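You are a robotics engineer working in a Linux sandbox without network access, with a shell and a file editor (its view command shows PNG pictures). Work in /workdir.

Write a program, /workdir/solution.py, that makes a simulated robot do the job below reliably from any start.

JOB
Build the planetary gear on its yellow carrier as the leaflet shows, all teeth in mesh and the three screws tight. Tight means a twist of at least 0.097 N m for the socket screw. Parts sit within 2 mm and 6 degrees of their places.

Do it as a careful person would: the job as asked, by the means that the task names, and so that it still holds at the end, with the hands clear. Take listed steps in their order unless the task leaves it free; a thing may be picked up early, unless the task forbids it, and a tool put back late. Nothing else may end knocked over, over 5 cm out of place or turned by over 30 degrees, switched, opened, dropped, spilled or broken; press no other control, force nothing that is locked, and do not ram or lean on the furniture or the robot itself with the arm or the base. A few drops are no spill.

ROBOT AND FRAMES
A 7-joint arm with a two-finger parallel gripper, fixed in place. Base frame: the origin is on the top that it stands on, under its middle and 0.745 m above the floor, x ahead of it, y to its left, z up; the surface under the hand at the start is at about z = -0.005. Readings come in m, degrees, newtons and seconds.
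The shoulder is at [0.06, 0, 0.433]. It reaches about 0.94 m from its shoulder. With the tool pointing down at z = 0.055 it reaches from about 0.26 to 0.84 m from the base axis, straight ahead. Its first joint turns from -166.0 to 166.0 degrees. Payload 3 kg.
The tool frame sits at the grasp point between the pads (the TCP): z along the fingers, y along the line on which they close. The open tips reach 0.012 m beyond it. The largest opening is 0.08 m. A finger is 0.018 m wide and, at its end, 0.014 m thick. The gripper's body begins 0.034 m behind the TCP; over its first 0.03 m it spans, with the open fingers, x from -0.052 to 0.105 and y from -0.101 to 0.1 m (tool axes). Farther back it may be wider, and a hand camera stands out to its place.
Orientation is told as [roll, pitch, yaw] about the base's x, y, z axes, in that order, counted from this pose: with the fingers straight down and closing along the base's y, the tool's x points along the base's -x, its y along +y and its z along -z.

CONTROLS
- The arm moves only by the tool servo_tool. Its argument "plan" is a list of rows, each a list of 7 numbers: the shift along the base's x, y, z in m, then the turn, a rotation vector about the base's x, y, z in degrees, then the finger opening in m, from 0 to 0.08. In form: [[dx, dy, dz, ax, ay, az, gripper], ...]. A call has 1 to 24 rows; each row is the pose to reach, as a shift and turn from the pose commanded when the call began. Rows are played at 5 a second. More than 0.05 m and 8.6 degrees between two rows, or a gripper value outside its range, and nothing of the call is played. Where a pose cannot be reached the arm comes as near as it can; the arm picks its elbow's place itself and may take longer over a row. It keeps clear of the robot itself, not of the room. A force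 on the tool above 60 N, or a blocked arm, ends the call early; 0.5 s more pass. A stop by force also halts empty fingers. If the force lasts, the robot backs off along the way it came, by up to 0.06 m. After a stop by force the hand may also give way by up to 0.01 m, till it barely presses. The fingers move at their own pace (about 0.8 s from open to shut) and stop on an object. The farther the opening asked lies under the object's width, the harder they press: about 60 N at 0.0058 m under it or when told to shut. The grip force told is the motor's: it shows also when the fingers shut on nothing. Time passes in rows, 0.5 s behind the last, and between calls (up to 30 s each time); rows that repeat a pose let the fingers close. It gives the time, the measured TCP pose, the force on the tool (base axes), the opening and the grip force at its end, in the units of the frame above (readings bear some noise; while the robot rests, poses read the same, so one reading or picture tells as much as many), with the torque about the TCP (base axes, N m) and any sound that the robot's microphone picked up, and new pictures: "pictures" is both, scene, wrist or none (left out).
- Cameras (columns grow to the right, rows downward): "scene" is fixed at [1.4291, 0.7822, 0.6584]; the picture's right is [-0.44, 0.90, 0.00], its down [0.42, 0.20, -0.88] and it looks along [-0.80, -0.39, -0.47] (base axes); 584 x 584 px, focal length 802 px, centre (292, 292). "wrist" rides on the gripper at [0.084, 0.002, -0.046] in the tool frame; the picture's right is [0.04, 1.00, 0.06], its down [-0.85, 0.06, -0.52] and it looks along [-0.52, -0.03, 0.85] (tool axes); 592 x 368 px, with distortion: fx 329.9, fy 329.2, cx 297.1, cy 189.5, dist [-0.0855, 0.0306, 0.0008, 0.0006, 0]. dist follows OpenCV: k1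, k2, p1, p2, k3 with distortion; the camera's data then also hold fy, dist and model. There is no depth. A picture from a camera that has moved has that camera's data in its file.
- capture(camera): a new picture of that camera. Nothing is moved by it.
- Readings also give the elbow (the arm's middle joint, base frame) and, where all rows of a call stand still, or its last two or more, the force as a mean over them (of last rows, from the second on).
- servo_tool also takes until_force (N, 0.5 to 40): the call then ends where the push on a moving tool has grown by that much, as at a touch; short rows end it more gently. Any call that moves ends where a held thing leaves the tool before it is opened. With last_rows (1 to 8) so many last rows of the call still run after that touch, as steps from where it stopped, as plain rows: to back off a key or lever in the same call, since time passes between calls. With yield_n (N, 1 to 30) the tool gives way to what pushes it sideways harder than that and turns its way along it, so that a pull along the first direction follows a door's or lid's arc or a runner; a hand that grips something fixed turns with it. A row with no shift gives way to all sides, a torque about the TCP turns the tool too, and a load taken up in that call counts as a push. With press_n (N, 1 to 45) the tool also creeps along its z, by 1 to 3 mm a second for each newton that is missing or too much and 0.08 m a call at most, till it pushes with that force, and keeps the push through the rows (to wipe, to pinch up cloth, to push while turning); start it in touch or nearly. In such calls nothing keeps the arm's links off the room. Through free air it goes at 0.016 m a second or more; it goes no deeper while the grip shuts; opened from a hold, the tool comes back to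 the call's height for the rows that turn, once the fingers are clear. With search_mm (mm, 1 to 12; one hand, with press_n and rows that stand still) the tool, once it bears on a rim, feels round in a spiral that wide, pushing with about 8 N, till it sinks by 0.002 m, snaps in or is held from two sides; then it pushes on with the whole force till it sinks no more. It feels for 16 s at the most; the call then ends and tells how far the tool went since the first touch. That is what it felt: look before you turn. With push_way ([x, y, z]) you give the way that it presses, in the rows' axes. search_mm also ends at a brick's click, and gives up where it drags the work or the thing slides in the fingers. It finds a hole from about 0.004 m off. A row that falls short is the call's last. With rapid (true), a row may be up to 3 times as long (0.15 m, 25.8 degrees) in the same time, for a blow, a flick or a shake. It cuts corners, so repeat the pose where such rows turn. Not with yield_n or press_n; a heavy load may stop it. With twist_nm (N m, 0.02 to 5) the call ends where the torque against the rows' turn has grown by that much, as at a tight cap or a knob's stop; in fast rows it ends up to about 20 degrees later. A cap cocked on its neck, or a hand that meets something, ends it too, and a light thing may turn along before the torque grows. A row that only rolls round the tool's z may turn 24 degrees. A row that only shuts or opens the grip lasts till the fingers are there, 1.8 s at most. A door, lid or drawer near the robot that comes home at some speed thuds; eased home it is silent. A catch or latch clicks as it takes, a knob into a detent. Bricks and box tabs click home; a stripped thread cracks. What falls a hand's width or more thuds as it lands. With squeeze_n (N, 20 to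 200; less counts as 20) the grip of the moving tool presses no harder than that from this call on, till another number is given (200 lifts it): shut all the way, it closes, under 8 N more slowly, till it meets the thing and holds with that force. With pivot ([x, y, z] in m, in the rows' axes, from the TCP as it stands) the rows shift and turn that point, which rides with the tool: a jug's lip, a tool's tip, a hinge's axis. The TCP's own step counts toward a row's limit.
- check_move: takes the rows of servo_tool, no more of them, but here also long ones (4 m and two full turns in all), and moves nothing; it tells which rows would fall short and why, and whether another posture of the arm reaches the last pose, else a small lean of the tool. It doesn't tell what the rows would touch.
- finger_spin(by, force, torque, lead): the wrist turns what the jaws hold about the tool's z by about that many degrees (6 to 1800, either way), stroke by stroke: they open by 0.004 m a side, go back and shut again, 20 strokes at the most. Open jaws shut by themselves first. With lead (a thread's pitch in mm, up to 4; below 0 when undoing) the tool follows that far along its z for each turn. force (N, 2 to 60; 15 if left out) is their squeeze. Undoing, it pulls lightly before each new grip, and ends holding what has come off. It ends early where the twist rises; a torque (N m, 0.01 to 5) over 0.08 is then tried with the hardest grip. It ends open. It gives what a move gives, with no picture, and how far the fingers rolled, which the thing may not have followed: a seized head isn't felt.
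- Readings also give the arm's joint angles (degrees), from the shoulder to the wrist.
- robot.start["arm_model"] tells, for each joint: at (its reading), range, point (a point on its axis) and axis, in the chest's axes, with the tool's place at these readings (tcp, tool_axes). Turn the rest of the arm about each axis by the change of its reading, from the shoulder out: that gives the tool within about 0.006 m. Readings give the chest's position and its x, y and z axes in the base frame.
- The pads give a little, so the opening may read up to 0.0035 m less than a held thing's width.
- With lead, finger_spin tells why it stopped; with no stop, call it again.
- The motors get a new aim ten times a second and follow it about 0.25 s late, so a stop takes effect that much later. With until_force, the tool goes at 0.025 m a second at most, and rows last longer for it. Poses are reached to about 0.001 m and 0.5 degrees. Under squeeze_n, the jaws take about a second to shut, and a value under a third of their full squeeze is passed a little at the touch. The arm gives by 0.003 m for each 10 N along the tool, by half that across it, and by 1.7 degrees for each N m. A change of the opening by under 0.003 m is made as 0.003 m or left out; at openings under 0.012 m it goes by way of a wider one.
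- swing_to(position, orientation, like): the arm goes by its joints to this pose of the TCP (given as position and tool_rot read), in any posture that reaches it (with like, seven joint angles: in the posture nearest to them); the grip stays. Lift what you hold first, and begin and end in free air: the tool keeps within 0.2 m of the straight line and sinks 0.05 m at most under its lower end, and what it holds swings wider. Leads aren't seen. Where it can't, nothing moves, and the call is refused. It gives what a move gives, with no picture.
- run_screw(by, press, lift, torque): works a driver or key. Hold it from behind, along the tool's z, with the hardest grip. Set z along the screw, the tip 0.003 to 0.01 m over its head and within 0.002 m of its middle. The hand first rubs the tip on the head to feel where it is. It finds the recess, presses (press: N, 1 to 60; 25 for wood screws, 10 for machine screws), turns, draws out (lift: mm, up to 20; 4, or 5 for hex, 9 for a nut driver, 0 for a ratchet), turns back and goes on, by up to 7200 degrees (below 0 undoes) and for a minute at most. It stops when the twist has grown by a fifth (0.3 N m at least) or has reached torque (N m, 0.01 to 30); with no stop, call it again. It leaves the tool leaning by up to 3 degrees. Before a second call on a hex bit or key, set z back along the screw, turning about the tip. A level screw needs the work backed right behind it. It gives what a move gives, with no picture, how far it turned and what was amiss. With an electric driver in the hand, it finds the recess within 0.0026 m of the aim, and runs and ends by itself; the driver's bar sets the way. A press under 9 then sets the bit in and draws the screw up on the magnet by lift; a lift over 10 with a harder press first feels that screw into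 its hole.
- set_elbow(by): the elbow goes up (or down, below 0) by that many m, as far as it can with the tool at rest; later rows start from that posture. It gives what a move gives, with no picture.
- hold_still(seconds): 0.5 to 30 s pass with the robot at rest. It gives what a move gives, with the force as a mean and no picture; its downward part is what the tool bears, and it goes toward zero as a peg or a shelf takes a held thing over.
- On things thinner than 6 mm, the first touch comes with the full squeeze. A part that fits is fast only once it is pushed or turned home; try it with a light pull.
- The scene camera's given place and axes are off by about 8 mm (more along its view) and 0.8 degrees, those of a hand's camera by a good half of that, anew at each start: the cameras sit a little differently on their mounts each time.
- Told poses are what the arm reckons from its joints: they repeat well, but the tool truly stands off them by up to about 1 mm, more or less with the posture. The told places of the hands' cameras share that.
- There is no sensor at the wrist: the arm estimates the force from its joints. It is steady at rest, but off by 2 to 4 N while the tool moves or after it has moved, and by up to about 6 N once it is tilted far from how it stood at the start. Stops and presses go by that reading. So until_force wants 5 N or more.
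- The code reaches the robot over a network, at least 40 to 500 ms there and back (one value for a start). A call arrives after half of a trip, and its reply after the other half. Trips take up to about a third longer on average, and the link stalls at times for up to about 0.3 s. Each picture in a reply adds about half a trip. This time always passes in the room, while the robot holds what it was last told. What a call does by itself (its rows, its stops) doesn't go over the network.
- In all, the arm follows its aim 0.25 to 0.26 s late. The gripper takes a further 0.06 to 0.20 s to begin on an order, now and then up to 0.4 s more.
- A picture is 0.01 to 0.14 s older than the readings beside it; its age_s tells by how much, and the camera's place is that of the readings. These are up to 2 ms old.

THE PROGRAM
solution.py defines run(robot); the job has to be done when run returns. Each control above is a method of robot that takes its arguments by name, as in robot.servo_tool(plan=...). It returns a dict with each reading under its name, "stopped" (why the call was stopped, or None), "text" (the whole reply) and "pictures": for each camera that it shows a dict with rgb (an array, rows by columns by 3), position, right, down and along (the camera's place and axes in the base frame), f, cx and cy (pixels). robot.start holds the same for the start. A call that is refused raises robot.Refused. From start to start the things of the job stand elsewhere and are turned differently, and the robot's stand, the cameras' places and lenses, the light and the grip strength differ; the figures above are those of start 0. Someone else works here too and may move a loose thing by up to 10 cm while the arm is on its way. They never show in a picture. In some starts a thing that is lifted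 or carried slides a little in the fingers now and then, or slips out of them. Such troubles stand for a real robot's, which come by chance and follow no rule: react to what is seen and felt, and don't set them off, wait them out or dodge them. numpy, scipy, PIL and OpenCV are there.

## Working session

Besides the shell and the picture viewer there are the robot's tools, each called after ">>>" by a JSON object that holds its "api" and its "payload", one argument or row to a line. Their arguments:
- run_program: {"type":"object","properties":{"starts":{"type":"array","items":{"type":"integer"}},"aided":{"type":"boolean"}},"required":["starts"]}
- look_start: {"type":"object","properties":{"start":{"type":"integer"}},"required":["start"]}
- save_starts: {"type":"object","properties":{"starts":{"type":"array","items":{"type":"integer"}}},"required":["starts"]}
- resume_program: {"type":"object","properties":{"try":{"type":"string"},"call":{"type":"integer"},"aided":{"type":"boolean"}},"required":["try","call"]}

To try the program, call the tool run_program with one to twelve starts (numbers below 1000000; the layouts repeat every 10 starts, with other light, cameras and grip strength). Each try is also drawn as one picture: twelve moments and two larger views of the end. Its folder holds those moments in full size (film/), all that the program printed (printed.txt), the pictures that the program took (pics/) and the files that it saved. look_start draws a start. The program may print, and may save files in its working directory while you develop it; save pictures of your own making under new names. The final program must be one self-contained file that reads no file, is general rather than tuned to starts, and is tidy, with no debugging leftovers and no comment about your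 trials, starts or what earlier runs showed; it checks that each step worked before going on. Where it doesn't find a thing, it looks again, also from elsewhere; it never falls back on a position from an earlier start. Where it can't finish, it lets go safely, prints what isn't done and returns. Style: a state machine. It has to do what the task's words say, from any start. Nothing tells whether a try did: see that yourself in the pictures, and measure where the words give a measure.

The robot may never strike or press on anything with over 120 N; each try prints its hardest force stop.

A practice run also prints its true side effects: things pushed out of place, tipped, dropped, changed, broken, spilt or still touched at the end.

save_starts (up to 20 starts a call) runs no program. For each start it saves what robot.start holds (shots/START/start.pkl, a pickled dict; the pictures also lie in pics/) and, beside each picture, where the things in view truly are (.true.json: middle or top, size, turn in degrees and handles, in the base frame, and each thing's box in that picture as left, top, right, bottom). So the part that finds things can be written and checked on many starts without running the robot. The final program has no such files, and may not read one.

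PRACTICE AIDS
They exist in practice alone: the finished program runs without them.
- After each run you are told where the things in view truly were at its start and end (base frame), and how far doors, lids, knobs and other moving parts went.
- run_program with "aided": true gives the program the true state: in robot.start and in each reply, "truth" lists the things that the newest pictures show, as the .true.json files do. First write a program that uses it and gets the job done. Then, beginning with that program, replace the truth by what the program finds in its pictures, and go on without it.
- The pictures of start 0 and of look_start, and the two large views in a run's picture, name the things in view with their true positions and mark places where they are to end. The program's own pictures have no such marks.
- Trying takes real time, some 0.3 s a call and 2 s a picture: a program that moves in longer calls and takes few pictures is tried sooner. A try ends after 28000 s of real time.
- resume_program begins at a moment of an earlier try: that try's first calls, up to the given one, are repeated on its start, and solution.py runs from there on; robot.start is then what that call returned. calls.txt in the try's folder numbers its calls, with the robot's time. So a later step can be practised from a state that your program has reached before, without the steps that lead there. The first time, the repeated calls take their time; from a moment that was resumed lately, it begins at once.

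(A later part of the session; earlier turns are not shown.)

```bash
cd /workdir && ls && ls runs && wc -l src/*.py && cat build.sh && cat src/a_head.py
```

```text
build.sh
dev
mont.py
nv.sh
pics
runs
shots
solution.py
src
start0
v
002_start0
003_start0
004_start0
005_start0
006_start1
006_start10
006_start2
006_start3
006_start4
006_start5
006_start6
006_start7
006_start8
006_start9
007_start0
008_start0
008_start8
009_start0
009_start8
010_start0
011_start0
012_start0
013_start0
014_start0
015_start0
016_start20
016_start21
016_start22
016_start23
016_start24
016_start25
016_start26
016_start27
016_start28
016_start29
017_start26
   88 src/a_head.py
  144 src/b_view.py
  172 src/c_space.py
  123 src/d_carrier.py
  200 src/e_parts.py
   61 src/e_tleaf.py
  101 src/f_arm.py
  173 src/g_bench.py
  444 src/h_job.py
 1506 total
#!/bin/bash
# build.sh dev [extra files] | final
cd /workdir
if [ "$1" = final ]; then cat src/*.py | grep -v '^ *NOTE(' > solution.py
else shift; cat src/*.py "$@" dev/spy.py > solution.py; fi
python3 -c "import ast;ast.parse(open('solution.py').read())"; wc -l solution.py
"""Builds the planetary stage on its yellow carrier, in the order of the leaflet.

A pose is [x, y, z, yaw, pitch, roll] in metres and degrees in the base frame. Sizes of the
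kit are nominal; they are multiplied by the scale that is measured on the carrier.
"""
from dataclasses import dataclass, field, replace

import cv2
import numpy as np
from scipy import ndimage
from scipy.optimize import least_squares
from scipy.spatial.transform import Rotation

MM = 0.001
UP = np.array([0.0, 0.0, 1.0])

# The robot.
SHOULDER = np.array([0.06, 0.0])
TOOL_DOWN = np.diag([-1.0, 1.0, -1.0])
TIP = 12 * MM
PAD_HALF = 8.5 * MM
WIDE_OPEN = 80 * MM
SURVEY_HEIGHT = 0.3
BENCH_GUESS = -5 * MM

# The carrier; heights count from its face.
CARRIER_HEIGHT = 20 * MM
CARRIER_RADIUS = 76.5 * MM
BOLT_CIRCLE = 70 * MM
BOLT_HOLE = 3.1 * MM
PIN_CIRCLE = 34 * MM
PIN_RADIUS = 6 * MM
PIN_HEIGHT = 36 * MM

# What else stands on the bench.
LEAFLET_SIZE = np.array([0.40, 0.30, 0.14])
LEAFLET_SLOPE = 60.5
KEY_OFFSET, KEY_HEIGHT, KEY_HANDLE = 92, 110, (9, 30, 9)  # mm, from the middle screw
TALLEST_PART = 70 * MM

# Screwing; angles in degrees, twists in N m.
SCREW_HEAD = 6 * MM
SCREW_LEAD = 1 * MM
STROKE = 56
LAST_STROKE = 14
TIGHT = 0.11


class Trouble(Exception):
    """A step did not work."""


def heading(degrees):
    """Level unit vectors at these angles."""
    angle = np.radians(degrees)
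    return np.stack([np.cos(angle), np.sin(angle), np.zeros_like(angle)], axis=-1)


def bearing(vector):
    return np.degrees(np.arctan2(vector[..., 1], vector[..., 0]))


def wrap(degrees, period=360.0):
    return (degrees + period / 2) % period - period / 2


def apart(a, b):
    """Distance as seen from above."""
    return np.linalg.norm(np.asarray(a)[..., :2] - np.asarray(b)[..., :2], axis=-1)


def spokes(count):
    return heading(np.arange(count) * 360.0 / count)


def attitude(pose):
    return Rotation.from_euler("xyz", np.asarray(pose)[..., :2:-1], degrees=True)


def tool_axes(pose):
    """The tool's x, y and z as columns."""
    return attitude(pose).as_matrix() @ TOOL_DOWN


def shifted(pose, shift):
    moved = np.array(pose, dtype=float)
    moved[..., :3] += shift
    return moved
```

```bash
cd /workdir && cat src/h_job.py | head -420
```

```text
# ---------------------------------------------------------------------------- the job

def backed_off(poses, distance):
    return shifted(poses, -tool_axes(poses)[..., 2] * distance)


def turned(pose, angles, axis=None):
    """The pose turned by each of the angles about an upright axis, or about its own."""
    axis = pose[:3] if axis is None else axis
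    poses = pose + np.outer(angles, [0, 0, 0, 1, 0, 0])
    poses[:, :3] = axis + Rotation.from_rotvec(np.outer(angles, UP), degrees=True).apply(pose[:3] - axis)
    return poses


class Job:
    """The states of the job. Each does one step, checks it and returns the next state."""

    def __init__(self, robot):
        self.robot = robot
        self.bench = Bench(robot)
        self.arm, self.body = self.bench.arm, self.bench.body
        self.views = []
        self.calibrated = False
        self.kind = self.number = self.part = None  # what is being fitted, and on which pin
        self.hold = self.pick = self.put = None  # how it is held, and the poses that take and seat it
        self.rise = 0.0  # how far above its seat the fingers have to let go
        self.proud = np.inf  # how far the head of the screw stands off the keeper
        self.tight = set()
        self.setbacks = 0

    # ---- getting to know the bench

    def find_carrier(self):
        bench = self.bench
        spots = [spot for picture in self.robot.start["pictures"].values() for spot in spot_carrier(View(picture))]
        spots = [spot for _, spot in sorted(spots, key=lambda peak: -peak[0])]
        spots += list(heading(np.array([0, 35, -35, 70, -70])) * 0.5 + UP * (BENCH_GUESS + CARRIER_HEIGHT))
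        for spot in spots:
            view = bench.look_down_at(spot, 0.39, SURVEY_HEIGHT)
            for _, centre in spot_carrier(view) if view else ():
                found = find_bolt_circle(view, Carrier(centre), 0.03)
                if found:
                    bench.carrier = found[0]
                    self.views = [view] + bench.overview(30, 0.3)
                    bench.leaflet = bench.leaflet or find_leaflet(self.views, bench.carrier)
                    return self.calibrate_camera
        raise Trouble("the carrier is not found")

    def calibrate_camera(self):
        bench, views = self.bench, []
        centre = bench.carrier.centre
        stands = ((-80, 0, 0.22), (0, 0, 0.19), (0, 35, 0.2), (0, 15, 0.3),
                  (90, 0, 0.2), (180, 0, 0.2), (180, 20, 0.2), (90, 30, 0.2))
        for yaw, pitch, distance in stands:
            yaws = bearing(centre[:2] - SHOULDER) + yaw + np.array([0, -20, 20])
            poses = self.body.aimed_at(centre, distance, poses_at(centre, yaws, [pitch, pitch - 10, pitch + 10]))
            pose = bench.easiest(poses, np.array([0, 1, 1, 1, 2, 2, 1, 2, 2]) / 2, 0.029)
            if pose is not None:
                bench.travel(pose)
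                views.append(bench.snap())
        bench.mount, bench.carrier = calibrate(views, bench.carrier)
        bench.cast = colour_cast(views, bench.carrier)
        NOTE("calibrated", bench.mount, bench.carrier, bench.cast)
        rough, bench.leaflet = bench.leaflet, None
        for view in self.views:
            bench.correct(view)
        bench.leaflet = find_leaflet(self.views, bench.carrier) or rough
        for view in self.views:
            bench.correct(view)
        self.calibrated = True
        return self.find_parts

    def find_parts(self):
        bench, close = self.bench, []
        views, self.views = self.views, []
        for turn, distance, feet in ((30, 0.3, ()), (0, 0.36, (0,)), (15, 0.16, (0, 9))):
            if feet or not views:
                views += bench.overview(turn, distance)
            feet = (0, 9) if self.setbacks else feet
            bench.take_stock(views, feet)
            for part in sorted(bench.loose, key=lambda part: apart(part.top, self.arm.pose)):
                if all(apart(part.top, spot) > 0.075 for spot in close):
                    near = [other.top for other in bench.loose if apart(other.top, part.top) < 0.09]
                    close.append(np.mean(near, axis=0))
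                    view = bench.look_down_at(close[-1], 0.27, bench.carrier.bench + 0.17)
                    views += [view] * bool(view)
            complete = bench.take_stock(views, feet)
            screws = np.array([part.top for part in bench.loose if part.kind is SCREW])
            if len(screws) == 3 and apart(screws, screws.mean(axis=0)).max() < 0.045:
                bench.key = find_key(views, bench.carrier, screws)
            NOTE("key", bench.key, "leaflet", bench.leaflet)
            if complete:
                break
        return self.choose_part

    # ---- planning

    def opening(self, spare):
        return self.kind.grip[0] * self.bench.unit + 2 * spare

    def raised(self, poses):
        """Where the part is off its peg or out of its hole."""
        return shifted(poses, UP * (22 if self.kind is SCREW else 16) * MM)

    def viewing(self, poses):
        """Where the camera has the part in view on the way to these grips."""
        poses = backed_off(poses, 0.055 + 1.2 * self.kind.radius * MM)
        poses[..., 2] = np.maximum(poses[..., 2], self.bench.carrier.bench + TALLEST_PART + TIP)
        return poses

    def above_work(self, pose):
        """The pose lifted until the part, held as in its seat, is over all that is built."""
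        bench, centre = self.bench, self.bench.carrier.centre
        highest = max(post.top[2] for post in bench.obstacles()
                      if isinstance(post, Post) and apart(post.top, centre) < CARRIER_RADIUS)
        height = self.put[2] + highest - centre[2] - self.kind.seat * bench.unit + 10 * MM
        return shifted(pose, UP * (height - pose[2]))

    def plan_grasp(self, part):
        """The best way to take the part and to put it in, as (cost, hold, pose)."""
        bench, kind = self.bench, part.kind
        obstacles = bench.obstacles(without=part)
        twists = {PLANET: (90, -90), RING: (90, -90), KEEPER: range(0, 120, 15)}.get(kind, (0,))
        best = (np.inf, None, None)
        for pitch in (0, 6, -6, 12, -12, 24, 32, 38, 44, 50, 56):
            lean = abs(pitch) / 15
            for twist in twists if lean < best[0] else ():
                hold = Hold(pitch, twist)
                poses = hold.poses(part, bench.carrier.bench + 2 * MM)
                stands = (shifted(poses, UP * 2 * MM), self.raised(poses), self.viewing(poses))
                gaps = np.min([self.body.clearance(stand, self.opening(3.5 * MM), obstacles) for stand in stands], axis=0)
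                cost = lean + np.maximum(bench.strain(poses), bench.strain(stands[2]))
                cost += np.abs(poses[:, 3] - self.arm.pose[3]) / 300
                cost += np.where(gaps > 1.5 * MM, 5 * MM / np.maximum(gaps, MM), np.inf)
                if cost.min() < best[0]:
                    cost += self.plan_fitting(part, hold)[0]
                    best = min(best, (cost.min(), hold, poses[cost.argmin()]), key=lambda plan: plan[0])
        return best

    def plan_fitting(self, part, hold):
        """The best pose to let go of the part in its seat, as (cost, pose, how far above the seat)."""
        bench, obstacles = self.bench, self.bench.obstacles(without=part)
        seated = hold.poses(bench.seat(part.kind, self.number))
        strain = bench.strain(seated) + np.abs(seated[:, 3] - self.arm.pose[3]) / 300
        best = (np.inf, None, None)
        for penalty, rise in enumerate(np.array([0, 4, 7, 10, 13] if part.kind is RING else [0, 1, 2]) * MM):
            poses = shifted(seated, UP * rise)
            gaps, sides = (self.body.clearance(shifted(poses, UP * lift), self.opening(2 * MM), obstacles)
                           for lift in (0, 5 * MM))
            cost = strain + penalty / 2 + np.where(gaps > 0.4 * MM, 3 * MM / np.maximum(sides, MM / 2), np.inf)
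            best = min(best, (cost.min(), poses[cost.argmin()], rise), key=lambda plan: plan[0])
        return best

    def seated_pose(self, yaw):
        """The pose near that yaw that has the part, as it was gripped, in its seat."""
        seat, count = self.bench.seat(self.kind, self.number), self.kind.teeth[0]
        turn = yaw - self.pick[3]
        if count:
            turn += wrap(seat.turn - self.part.turn - turn, 360 / count)
        return shifted(turned(self.pick, [turn], self.part.top)[0], seat.top - self.part.top)

    def holds(self):
        return self.bench.load is not None and -3.6 * MM < self.arm.width - self.opening(0) < 1.5 * MM

    def shortfall(self):
        """How much lower the part in the hand has to go."""
        return self.arm.measured[2] - self.put[2] - self.rise

    # ---- one part after the other

    def choose_part(self):
        bench = self.bench
        for kind, number in bench.fitted:
            if kind is SCREW and number not in self.tight:
                self.kind, self.number = kind, number
                return self.reach_screw
        self.kind = next((kind for kind in ORDER if bench.wanted(kind)), None)
        if self.kind is None:
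            return self.stand_clear
        self.number = bench.wanted(self.kind)[0]
        parts = [part for part in bench.loose if part.kind is self.kind]
        NOTE("=====", self.kind.name, self.number)
        if not parts:
            raise Trouble(f"no {self.kind.name} is found")
        plans = [(*self.plan_grasp(part), part) for part in parts]
        cost, self.hold, self.pick, self.part = min(plans, key=lambda plan: plan[0])
        NOTE("plan", cost, self.hold, self.pick)
        if not np.isfinite(cost):
            raise Trouble(f"no way to grip a {self.kind.name} is found")
        return self.look_at_part

    def look_at_part(self):
        bench, part = self.bench, self.part
        front = self.viewing(self.pick)
        shifts = np.array([(0, side, back) for back in (-0.1, -0.4) for side in (0.42, -0.42)])
        shifts *= np.linalg.norm(front[:3] - self.pick[:3]) + 0.046
        aside = bench.easiest(shifted([front] * 4, shifts @ tool_axes(front).T), np.array([0, 0, 1, 1]), 0.008)
        views = []
        for pose in (backed_off(front, 0.05) if aside is None else aside, front):
            bench.travel(pose)
            views.append(bench.snap())
        found = measure(views, part, 7 * MM, (4 if self.setbacks else 2) * MM)
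        if not found:
            bench.mistaken.append(part)
            raise Trouble(f"the {part.kind.name} is not where it was")
        part.top, part.turn = found.top, found.turn
        seen_from = self.pick
        cost, self.hold, self.pick = self.plan_grasp(part)
        NOTE("replan", cost, self.hold, self.pick)
        if not np.isfinite(cost):
            raise Trouble(f"no way to grip the {part.kind.name} is found")
        return self.grasp if np.abs(self.pick - seen_from)[3:].max() < 31 else self.look_at_part

    def grasp(self):
        arm, bench, part = self.arm, self.bench, self.part
        arm.opening = self.opening(3.5 * MM)
        arm.go([self.viewing(self.pick)], 0.1)
        over = shifted(self.pick, UP * (part.kind.grip[1] + 5) * MM)
        if arm.feel(over) or arm.feel(self.pick) and arm.measured[2] > self.pick[2] + 1.5 * MM:
            raise Trouble(f"the hand met something at the {part.kind.name}")
        arm.jaws(0, squeeze_n=200 if part.kind is RING else 40)
        NOTE("grasped", arm.width / bench.unit, (arm.measured - self.pick) * [1000, 1000, 1000, 1, 1, 1], arm.force)
        self.pick = arm.measured
        rims = part.top + spokes(12) * part.kind.radius * part.unit
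        bench.load = (np.vstack([rims, rims - UP * part.kind.height * part.unit]) - self.pick[:3]) @ tool_axes(self.pick)
        if not self.holds():
            raise Trouble(f"the {part.kind.name} is not in the fingers")
        bench.loose.remove(part)
        clear = shifted(self.viewing(arm.pose), UP * 0.01)
        arm.go([self.raised(arm.pose)], 0.03)
        arm.go([clear], 0.1)
        return self.carry

    def carry(self):
        cost, self.put, self.rise = self.plan_fitting(self.part, self.hold)
        NOTE("fitting", cost, self.put, self.rise)
        if not np.isfinite(cost):
            raise Trouble(f"no way to fit the {self.kind.name} is found")
        self.bench.look_at_carrier(self.put)
        self.put = self.seated_pose(self.put[3])
        self.bench.travel(self.above_work(self.put))
        if not self.holds():
            raise Trouble(f"the {self.kind.name} has slipped out")
        return self.insert

    def insert(self):
        arm, kind = self.arm, self.kind
        arm.go([shifted(self.put, UP * ((kind.entry - kind.seat) * self.bench.unit + 9 * MM))], 0.05)
        stopped = arm.feel(shifted(self.put, UP * (self.rise - 1.5 * MM)))
        NOTE("inserted", stopped, (arm.measured - self.put) * [1000, 1000, 1000, 1, 1, 1], arm.force)
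        return self.release if self.shortfall() < 2 * MM else self.coax

    def coax(self):
        """Feels round for the hole, and rocks teeth into mesh."""
        arm, kind = self.arm, self.kind
        for reach, angle in ((3, 3), (6, 8)):
            arm.play([arm.pose] * 2, press_n=9, search_mm=reach, push_way=[0, 0, -1])
            NOTE("searched", (arm.reading["stopped"] or "")[18:50], (arm.measured - self.put) * [1000, 1000, 1000, 1, 1, 1])
            if self.shortfall() > 2 * MM and kind in (SUN, RING, KEEPER):
                angles = angle * np.sin(np.linspace(0, 4 * np.pi, 24)) * 17 / kind.teeth[1]
                axis = self.bench.seat(kind, self.number).top
                arm.play(turned(arm.pose, angles, axis), press_n=6, push_way=[0, 0, -1])
                NOTE("rocked", (arm.reading["stopped"] or "")[18:50], (arm.measured - self.put) * [1000, 1000, 1000, 1, 1, 1])
            if not self.holds():
                break
            if self.shortfall() < 2 * MM:
                return self.release
        raise Trouble(f"the {kind.name} does not go in")

    def release(self):
        arm, bench = self.arm, self.bench
        arm.jaws(self.opening(2 * MM))
        bench.load = None
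        bench.fitted.append((self.kind, self.number))
        self.setbacks = 0
        arm.go([self.above_work(arm.pose)], 0.06)
        arm.opening = WIDE_OPEN
        bench.look_at_carrier(self.put)
        return self.press_ring if self.kind is RING else self.choose_part

    def touch(self, point, yaws, opening, force=6):
        """Comes down on a point with the finger tips; tells the height at which they bear."""
        arm, bench = self.arm, self.bench
        arm.opening = opening
        over = bench.easiest(poses_at(point + UP * (TIP + 12 * MM), yaws, [0]), 0, -np.inf)
        if over is None:
            raise Trouble("the work is out of reach")
        bench.travel(over)
        if not arm.feel(shifted(over, -UP * 20 * MM), force):
            raise Trouble(f"the {self.kind.name} is not felt")
        height = arm.measured[2] - TIP
        arm.go([over], 0.06)
        return height

    def press_ring(self):
        bench, seat = self.bench, self.bench.seat(RING, 0)
        self.arm.jaws(0)
        for turn in bench.carrier.turn + 60 + 120 * np.arange(3):
            rim = seat.top + heading(turn) * (RING.radius - 4) * bench.unit
            height = self.touch(rim, [turn, turn + 180], 0, 10)
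            NOTE("ring", (height - rim[2]) / MM)
        self.arm.opening = WIDE_OPEN
        return self.choose_part

    # ---- the screws

    def reach_screw(self):
        """Feels the keeper beside the screw, so that the fingers can work just clear of it."""
        bench = self.bench
        face = bench.carrier.pins()[self.number] + UP * SCREW.entry * bench.unit
        stands = poses_at(face + UP * TIP, bench.seat(SCREW, self.number).turn + np.array([0, 180]), [0])
        stand = min(stands, key=lambda pose: bench.strain(turned(pose, [-STROKE / 2, 0, STROKE / 2])).max())
        self.arm.opening = self.opening(2.3 * MM)
        bench.look_at_carrier(stand)
        face[:2] = bench.carrier.pins()[self.number][:2]
        yaw = stand[3] + wrap(bench.seat(SCREW, self.number).turn - stand[3], 180)
        height = self.touch(face + UP * 3 * MM, [yaw], self.opening(2.3 * MM))
        NOTE("keeper", (height - face[2]) / MM)
        if height - face[2] > 4 * MM:
            raise Trouble("the fingers do not get down to the keeper")
        self.put = np.array([*face[:2], height + TIP, *self.arm.pose[3:]])
        self.proud = np.inf
        return self.gauge_screw

    def gauge_screw(self):
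        """Feels how far the head still stands off the keeper."""
        arm, head = self.arm, SCREW_HEAD * self.bench.carrier.scale
        over = shifted(self.put, UP * (head + 10 * MM))
        arm.go([shifted(arm.pose, UP * (over[2] - arm.pose[2])), over], 0.06)
        arm.jaws(0, squeeze_n=20)
        arm.feel(self.put, 6)
        before, self.proud = self.proud, arm.measured[2] - self.put[2] - head
        NOTE("proud", self.proud / MM)
        arm.go([shifted(self.put, UP * (head + self.proud + 3 * MM))], 0.06)
        arm.jaws(self.opening(2.3 * MM))
        if self.proud < -2 * MM:
            self.bench.fitted.remove((SCREW, self.number))
            raise Trouble("the screw is not in its hole")
        if self.proud > max(0.8 * MM, before - 0.3 * MM):
            raise Trouble("the screw does not go down")
        if arm.feel(shifted(self.put, UP * 1.7 * MM)):
            raise Trouble("the fingers met something at the screw")
        return self.run_down if self.proud > 0.8 * MM or 0.3 * MM < self.proud < before - 0.3 * MM else self.tighten

    def run_down(self):
        """Turns the screw down with a light grip, which slips once the head bears."""
        arm, wide = self.arm, self.opening(2.3 * MM)
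        angles = np.array([-1, 1, 3, 3, 3, 1, -1, -3, -3, -3]) * STROKE / 6
        strokes = turned(arm.pose, np.tile(angles, 2))
        turns = self.proud / (SCREW_LEAD * self.bench.carrier.scale)
        for _ in range(int(turns * 360 / (2 * STROKE)) + 2):
            stopped = arm.play(strokes, np.tile([wide] * 4 + [0] * 5 + [wide], 2), squeeze_n=20)
            if stopped or apart(arm.measured, arm.pose) > 2.5 * MM:
                raise Trouble("the fingers met something at the screw")
        return self.gauge_screw

    def twist(self):
        return np.mean([self.robot.hold_still(seconds=0.5)["wrist_torque"][2] for _ in range(3)])

    def tighten(self):
        """Short strokes with the hardest grip, until the twist that the wrist is left with is enough."""
        arm, wide, twists = self.arm, self.opening(2.3 * MM), []
        stroke = turned(arm.pose, np.array([1, 1, 1, 1, 0, -1, -1, -1]) * LAST_STROKE / 2)
        while len(twists) < 3 or np.mean(twists[-3:]) < TIGHT:
            if len(twists) == 12:
                raise Trouble("the screw does not get tight")
            arm.play(stroke, [wide] * 2 + [0] * 6, squeeze_n=200)
            wound = self.twist()
            NOTE("wound", round(wound, 2), arm.width, arm.reading["finger_force"], arm.measured[3] - arm.pose[3])
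            arm.play([arm.pose], [wide])
            twists.append(wound - arm.reading["wrist_torque"][2])
        NOTE("twists", np.round(twists, 2))
        self.tight.add(self.number)
        self.setbacks = 0
        arm.go([shifted(arm.pose, UP * 0.04)], 0.06)
        arm.opening = WIDE_OPEN
        return self.choose_part

    # ---- when a step has not worked

    def back_away(self):
        arm = self.arm
        if self.bench.carrier:
            height = self.bench.carrier.bench + 0.16
            arm.go([shifted(arm.pose, UP * max(0.01, height - arm.pose[2]))], 0.06)

    def let_go(self):
        """Sets down what is in the hand where it came from, and gets the hand clear."""
        arm, bench = self.arm, self.bench
        if self.holds():
            self.back_away()
            bench.travel(self.viewing(self.pick))
            arm.feel(self.raised(self.pick))
            if arm.feel(shifted(self.pick, -UP * MM)) and arm.measured[2] > self.pick[2] + 4 * MM:
                arm.play([arm.pose] * 2, press_n=9, search_mm=5, push_way=[0, 0, -1])
        if bench.load is not None:
            arm.jaws(min(arm.width + 6 * MM, WIDE_OPEN))
        bench.load = None
        self.back_away()
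        arm.jaws(WIDE_OPEN)

    def recover(self):
        self.let_go()
        return self.find_carrier_again if self.calibrated else self.find_carrier

    def find_carrier_again(self):
        bench, before = self.bench, self.bench.carrier
        for distance in (0.33, 0.42):
            view = bench.look_down_at(before.centre, distance, before.bench + 0.17)
            carrier = view and locate_carrier(view, before, 0.13)
            if carrier:
                bench.carrier = replace(carrier, centre=np.append(carrier.centre[:2], before.centre[2]))
                return self.find_parts
        raise Trouble("the carrier is not found")

    # ---- the end

    def stand_clear(self):
```

```bash
cd /workdir && tail -n +419 src/h_job.py && cat src/f_arm.py src/g_bench.py
```

```text
    def stand_clear(self):
        self.back_away()
        return None

    def give_up(self):
        self.let_go()
        return None

    def undone(self):
        missing = [f"{len(self.bench.wanted(kind))} x {kind.name} not fitted" for kind in ORDER if self.bench.wanted(kind)]
        return missing + [f"screw {number + 1} not tight" for number in range(3) if number not in self.tight]


def run(robot):
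    job = Job(robot)
    state = job.find_carrier
    while state:
        try:
            state = state()
        except (Trouble, robot.Refused) as trouble:
            NOTE("TROUBLE", trouble)
            job.setbacks += 1
            state = job.recover if job.setbacks < 5 else job.give_up if job.setbacks < 7 else None
    if job.undone():
        print("Not done:", "; ".join(job.undone()))


# ---------------------------------------------------------------------------- the arm

class Arm:
    """Moves the tool through absolute poses and keeps track of the pose that is commanded."""

    def __init__(self, robot):
        self.robot = robot
        self.reading = robot.start
        joints = robot.start["joint angles"]
        self.pose = np.array([0, 0, 0, joints[0] + joints[2] - joints[4] - joints[6], 0, 0])
        self.pose = self.measured
        self.opening = min(robot.start["opening"], WIDE_OPEN)

    @property
    def measured(self):
        roll, pitch, yaw = self.reading["tool_rot"]
        return np.array([*self.reading["position"], self.pose[3] + wrap(yaw - self.pose[3]), pitch, roll])

    @property
    def force(self):
        return np.array(self.reading.get("mean force", self.reading["contact_force"]))

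    @property
    def width(self):
        return self.reading["opening"]

    def play(self, poses, openings=None, **options):
        """Plays one row for each pose; tells why the call was stopped, if it was."""
        poses = np.array(poses)
        openings = np.full(len(poses), self.opening) if openings is None else np.array(openings)
        turns = (attitude(poses) * attitude(self.pose).inv()).as_rotvec(degrees=True)
        rows = np.column_stack([poses[:, :3] - self.pose[:3], turns, openings])
        self.reading = self.robot.servo_tool(plan=rows.tolist(), **options)
        stopped = self.reading["stopped"]
        way = np.vstack([self.pose, poses])
        self.pose, self.opening = poses[-1], openings[-1]
        if stopped and "row's line" in stopped:
            way = np.linspace(way[:-1], way[1:], 50, axis=1).reshape(-1, 6)
            off = way - self.measured
            off[:, 3:] = wrap(off[:, 3:]) * MM
            self.pose = way[np.linalg.norm(off, axis=1).argmin()]
        elif stopped or "press_n" in options:
            self.pose = way[np.linalg.norm(way[:, :3] - self.reading["position"], axis=1).argmin()]
            self.pose = self.measured
        return stopped

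    def follow(self, way, speed=0.2, **options):
        """Goes through poses, starting and ending gently; tells why it was stopped, if it was."""
        way = np.vstack([self.pose, way])
        turns = np.degrees((attitude(way[1:]) * attitude(way[:-1]).inv()).magnitude())
        lengths = np.linalg.norm(np.diff(way[:, :3], axis=0), axis=1)
        clock = np.append(0, np.cumsum(np.maximum(lengths / (0.2 * speed), turns / 8.2) + 1e-6))
        count = int(np.ceil(clock[-1] + 0.9))
        pace = np.ones(count)
        pace[[0, -1]] = 0.55
        ticks = np.cumsum(pace) / pace.sum() * clock[-1]
        rows = np.column_stack([np.interp(ticks, clock, column) for column in way.T])
        for part in np.array_split(np.vstack([rows, rows[-1]]), count // 24 + 1):
            stopped = self.play(part, **options)
            if stopped:
                return stopped
        return None

    def go(self, way, speed=0.2):
        """A move through free air."""
        stopped = self.follow(way, speed)
        if stopped:
            raise Trouble(f"a move was stopped ({stopped})")
        off = self.measured - self.pose
        if np.linalg.norm(off[:3]) > 6 * MM:
            self.pose = self.measured
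            raise Trouble("a move fell short")

    def feel(self, goal, force=7):
        """A slow move that ends at a touch; tells whether there was one."""
        stopped = self.follow([goal], 0.024, until_force=force)
        if stopped and "was asked" not in stopped:
            raise Trouble(f"a move was stopped ({stopped})")
        return bool(stopped)

    def jaws(self, opening, **options):
        self.play([self.pose] * 3, [opening] * 3, **options)

    def reaches(self, way):
        """Asks the robot whether it could go through these poses."""
        way = np.array(way)
        way = way[np.unique(np.linspace(0, len(way) - 1, 24).round().astype(int))]
        turns = (attitude(way) * attitude(self.pose).inv()).as_rotvec(degrees=True)
        rows = np.column_stack([way[:, :3] - self.pose[:3], turns, np.full(len(way), self.opening)])
        return not self.robot.check_move(plan=rows.tolist()).get("would fall short")

    def swing(self, goal, joints):
        """Goes by the joints into the posture nearest to these angles."""
        turn = [goal[5], goal[4], wrap(goal[3])]
        self.reading = self.robot.swing_to(position=goal[:3].tolist(), orientation=turn, like=joints.tolist())
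        self.pose = goal
        if self.reading["stopped"]:
            self.pose = self.measured
            raise Trouble("a swing was stopped")


# ---------------------------------------------------------------------------- the work place

@dataclass(frozen=True)
class Hold:
    """How the hand stands to an upright part that it grips."""
    pitch: float
    twist: float  # the tool's yaw less the bearing of a tooth

    def poses(self, part, floor=-np.inf):
        """The poses that hold the part so, one for each tooth, with the tips above a floor."""
        count = part.kind.teeth[0] or 60
        poses = poses_at(part.top, part.turn + self.twist + np.arange(count) * 360 / count, [self.pitch])
        lean = np.radians(self.pitch)
        tips = max(part.top[2] - part.kind.grip[1] * part.unit, floor)
        poses[:, 2] = tips + TIP * np.cos(lean) + PAD_HALF * abs(np.sin(lean))
        by_corner = self.pitch > 15
        poses[:, :3] += heading(poses[:, 3]) * (TIP * np.sin(lean) - PAD_HALF * np.cos(lean) * by_corner)
        if part.kind is RING:
            poses[:, :3] += heading(poses[:, 3] - self.twist) * (RING.radius - RING.grip[0] / 2) * part.unit
        return poses


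class Bench:
    """What is known of the work place, and the ways to move and to look in it."""

    def __init__(self, robot):
        self.robot = robot
        self.arm = Arm(robot)
        self.body = Body(robot.start)
        self.mount = np.zeros(6)
        self.cast = np.zeros(3, dtype=np.float32)
        self.carrier = None
        self.leaflet = None
        self.key = []
        self.loose = []
        self.mistaken = []  # parts that were not there at a close look
        self.fitted = []  # (kind, number of its pin)
        self.load = None  # the outline of the part in the hand, in tool axes

    @property
    def unit(self):
        return self.carrier.scale * MM

    def seat(self, kind, number):
        """The part as it is to sit. Teeth mesh if every planet points a tooth away from the sun."""
        foot = self.carrier.centre if kind.central else self.carrier.pins()[number]
        turn = self.carrier.turn + 120 * number + (180 / RING.teeth[0] if kind is RING else 0)
        return Part(kind, foot + UP * (kind.seat + kind.height) * self.unit, self.unit, turn)

    def wanted(self, kind):
        return [number for number in range(kind.count) if (kind, number) not in self.fitted]

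    def tall_things(self):
        return self.key + [self.leaflet] * bool(self.leaflet)

    def obstacles(self, without=None):
        things = ROBOT_BODY + self.tall_things()
        if self.carrier:
            centre, scale = self.carrier.centre, self.carrier.scale
            things += [Post(np.append(centre[:2], self.carrier.bench), 2.0), Post(centre, CARRIER_RADIUS * scale)]
            things += [Post(pin + UP * PIN_HEIGHT * scale, PIN_RADIUS * scale) for pin in self.carrier.pins()]
            parts = [self.seat(*place) for place in self.fitted] + self.loose
            things += [post for part in parts if part is not without for post in part.shape()]
        return things

    def strain(self, poses):
        return self.body.strain(poses, self.tall_things())

    def gaps(self, poses):
        return self.body.clearance(poses, self.arm.width, self.obstacles(), self.load)

    def easiest(self, poses, cost, margin=0.012):
        """The pose with the least cost and strain among those that are free, or None."""
        cost = cost + self.strain(poses) + np.abs(poses[:, 3] - self.arm.pose[3]) / 300
        cost[self.gaps(poses) < margin] = np.inf
        return poses[cost.argmin()] if np.isfinite(cost.min()) else None

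    def travel(self, goal):
        """Goes to a pose on the lowest way that keeps clear of everything."""
        start = self.arm.pose
        lowest = min(start[2], goal[2])
        if self.carrier and apart(start, goal) > 0.06:
            hang = TIP if self.load is None else max(TIP, -(self.load @ tool_axes(start)[2]).min())
            lowest = max(lowest, self.carrier.bench + TALLEST_PART + hang + 0.01)
        for height in np.arange(lowest, max(start[2], goal[2], SURVEY_HEIGHT) + 0.08, 0.02):
            way = arc(start, goal, height)
            gaps = self.gaps(way)
            needs = [gaps[end] + 0.15 * apart(way, way[end]) - 1.5 * MM for end in (0, -1)]
            if np.all(gaps >= np.minimum(np.minimum(*needs), 0.02)) and self.arm.reaches(way):
                self.arm.go(way, 0.22 if self.load is None else 0.16)
                return
        NOTE("swing", start, goal)
        over = [shifted(pose, UP * max(0, SURVEY_HEIGHT + 0.06 - pose[2])) for pose in (start, goal)]
        for way in (line(start, over[0]), line(goal, over[1])):
            gaps = self.gaps(way)
            if gaps.min() < min(gaps[0], 0.01) - 1.5 * MM:
                raise Trouble("no free way is found")
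        self.arm.go([over[0]])
        self.arm.swing(over[1], self.body.solve(over[1][None])[0][0])
        self.arm.go([goal])

    def snap(self):
        """A picture from the hand, without the fingers and the leaflet."""
        view = View(self.robot.capture(camera="wrist")["pictures"]["wrist"])
        self.correct(view)
        pose = self.arm.measured
        for side in (1, -1):
            view.blank(finger_points(self.arm.width, side, 1.5) @ tool_axes(pose).T + pose[:3])
        return view

    def correct(self, view):
        view.remount(self.mount)
        view.cast = self.cast
        if self.leaflet:
            view.blank(self.leaflet.lattice())
            view.blank(ROBOT_BODY[0].lattice())

    def look_down_at(self, spot, distance, lowest=-np.inf):
        """A picture of a spot from as steeply above as the arm allows, or None."""
        poses = self.body.aimed_at(spot, distance, poses_at(spot, range(0, 360, 15), range(0, 61, 10)))
        slant = np.degrees(np.arccos(-(tool_axes(poses) @ self.body.lens_axes[:, 2])[:, 2]))
        pose = self.easiest(poses, (slant / 20) ** 2 + np.where(poses[:, 2] < lowest, np.inf, 0), 0.025)
        if pose is None:
            return None
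        self.travel(pose)
        return self.snap()

    def overview(self, turn, distance):
        """Pictures from high up, of the carrier and all round it."""
        centre = self.carrier.centre
        spots = centre + heading(bearing(centre[:2] - SHOULDER) + turn + 60 * np.arange(6)) * distance
        views = [self.look_down_at(spot, 0.42, SURVEY_HEIGHT) for spot in spots]
        return [view for view in views if view]

    def take_stock(self, views, feet=()):
        """Finds the parts that are still to be fitted; tells whether all are there."""
        self.loose, carrier, unit = [], self.carrier, self.unit
        for kind in (RING, KEEPER, PLANET, BUTTON, COLLAR, SCREW, WASHER, BEARING, SUN):
            count, found = len(self.wanted(kind)), []
            for foot in {kind.foot, *feet} if count else ():
                level = np.append(carrier.centre[:2], carrier.bench + foot * MM + kind.height * unit)
                found += search(views, kind, unit, level, 0.55)
            for score, top in sorted(found, key=lambda peak: -peak[0]):
                others = self.loose + [part for part in self.mistaken if part.kind is kind and score < 0.6]
                taken = [Post(carrier.centre, CARRIER_RADIUS * carrier.scale), *self.key]
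                taken += [Post(part.top, part.kind.radius * unit) for part in others]
                ground = np.append(top[:2], carrier.bench)
                if count and all(thing.distance(ground) > 0.3 * kind.radius * unit for thing in taken):
                    NOTE("stock", kind.name, top, round(score, 2))
                    self.loose.append(Part(kind, top, unit))
                    count -= 1
        return len(self.loose) == sum(len(self.wanted(kind)) for kind in ORDER)

    def look_at_carrier(self, pose):
        """Finds the carrier anew, with the hand turned as in that pose; gives the picture."""
        sides = [(0.115, 0, 0.17), (0.115, 20, 0.17), (0.115, -20, 0.17), (0.09, 0, 0.2), (0.16, 0, 0.27)]
        for out, side, height in sides:
            lean = np.arctan2(out, height) - np.radians(pose[4])
            lens = self.carrier.centre + np.hypot(out, height) * (UP * np.cos(lean) - heading(pose[3]) * np.sin(lean))
            lens = lens + heading(pose[3] + 90) * side * 4 * MM
            stand = self.easiest(self.body.with_lens_at(lens, pose[None]), 0)
            if stand is None:
                continue
            self.travel(stand)
            view = self.snap()
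            carrier = locate_carrier(view, self.carrier, 0.02)
            NOTE("carrier", out, side, carrier and ((carrier.centre - self.carrier.centre) / MM, carrier.turn - self.carrier.turn))
            if carrier:
                self.carrier = replace(carrier, centre=np.append(carrier.centre[:2], self.carrier.centre[2]))
                return view
        raise Trouble("the carrier is not where it was")
```

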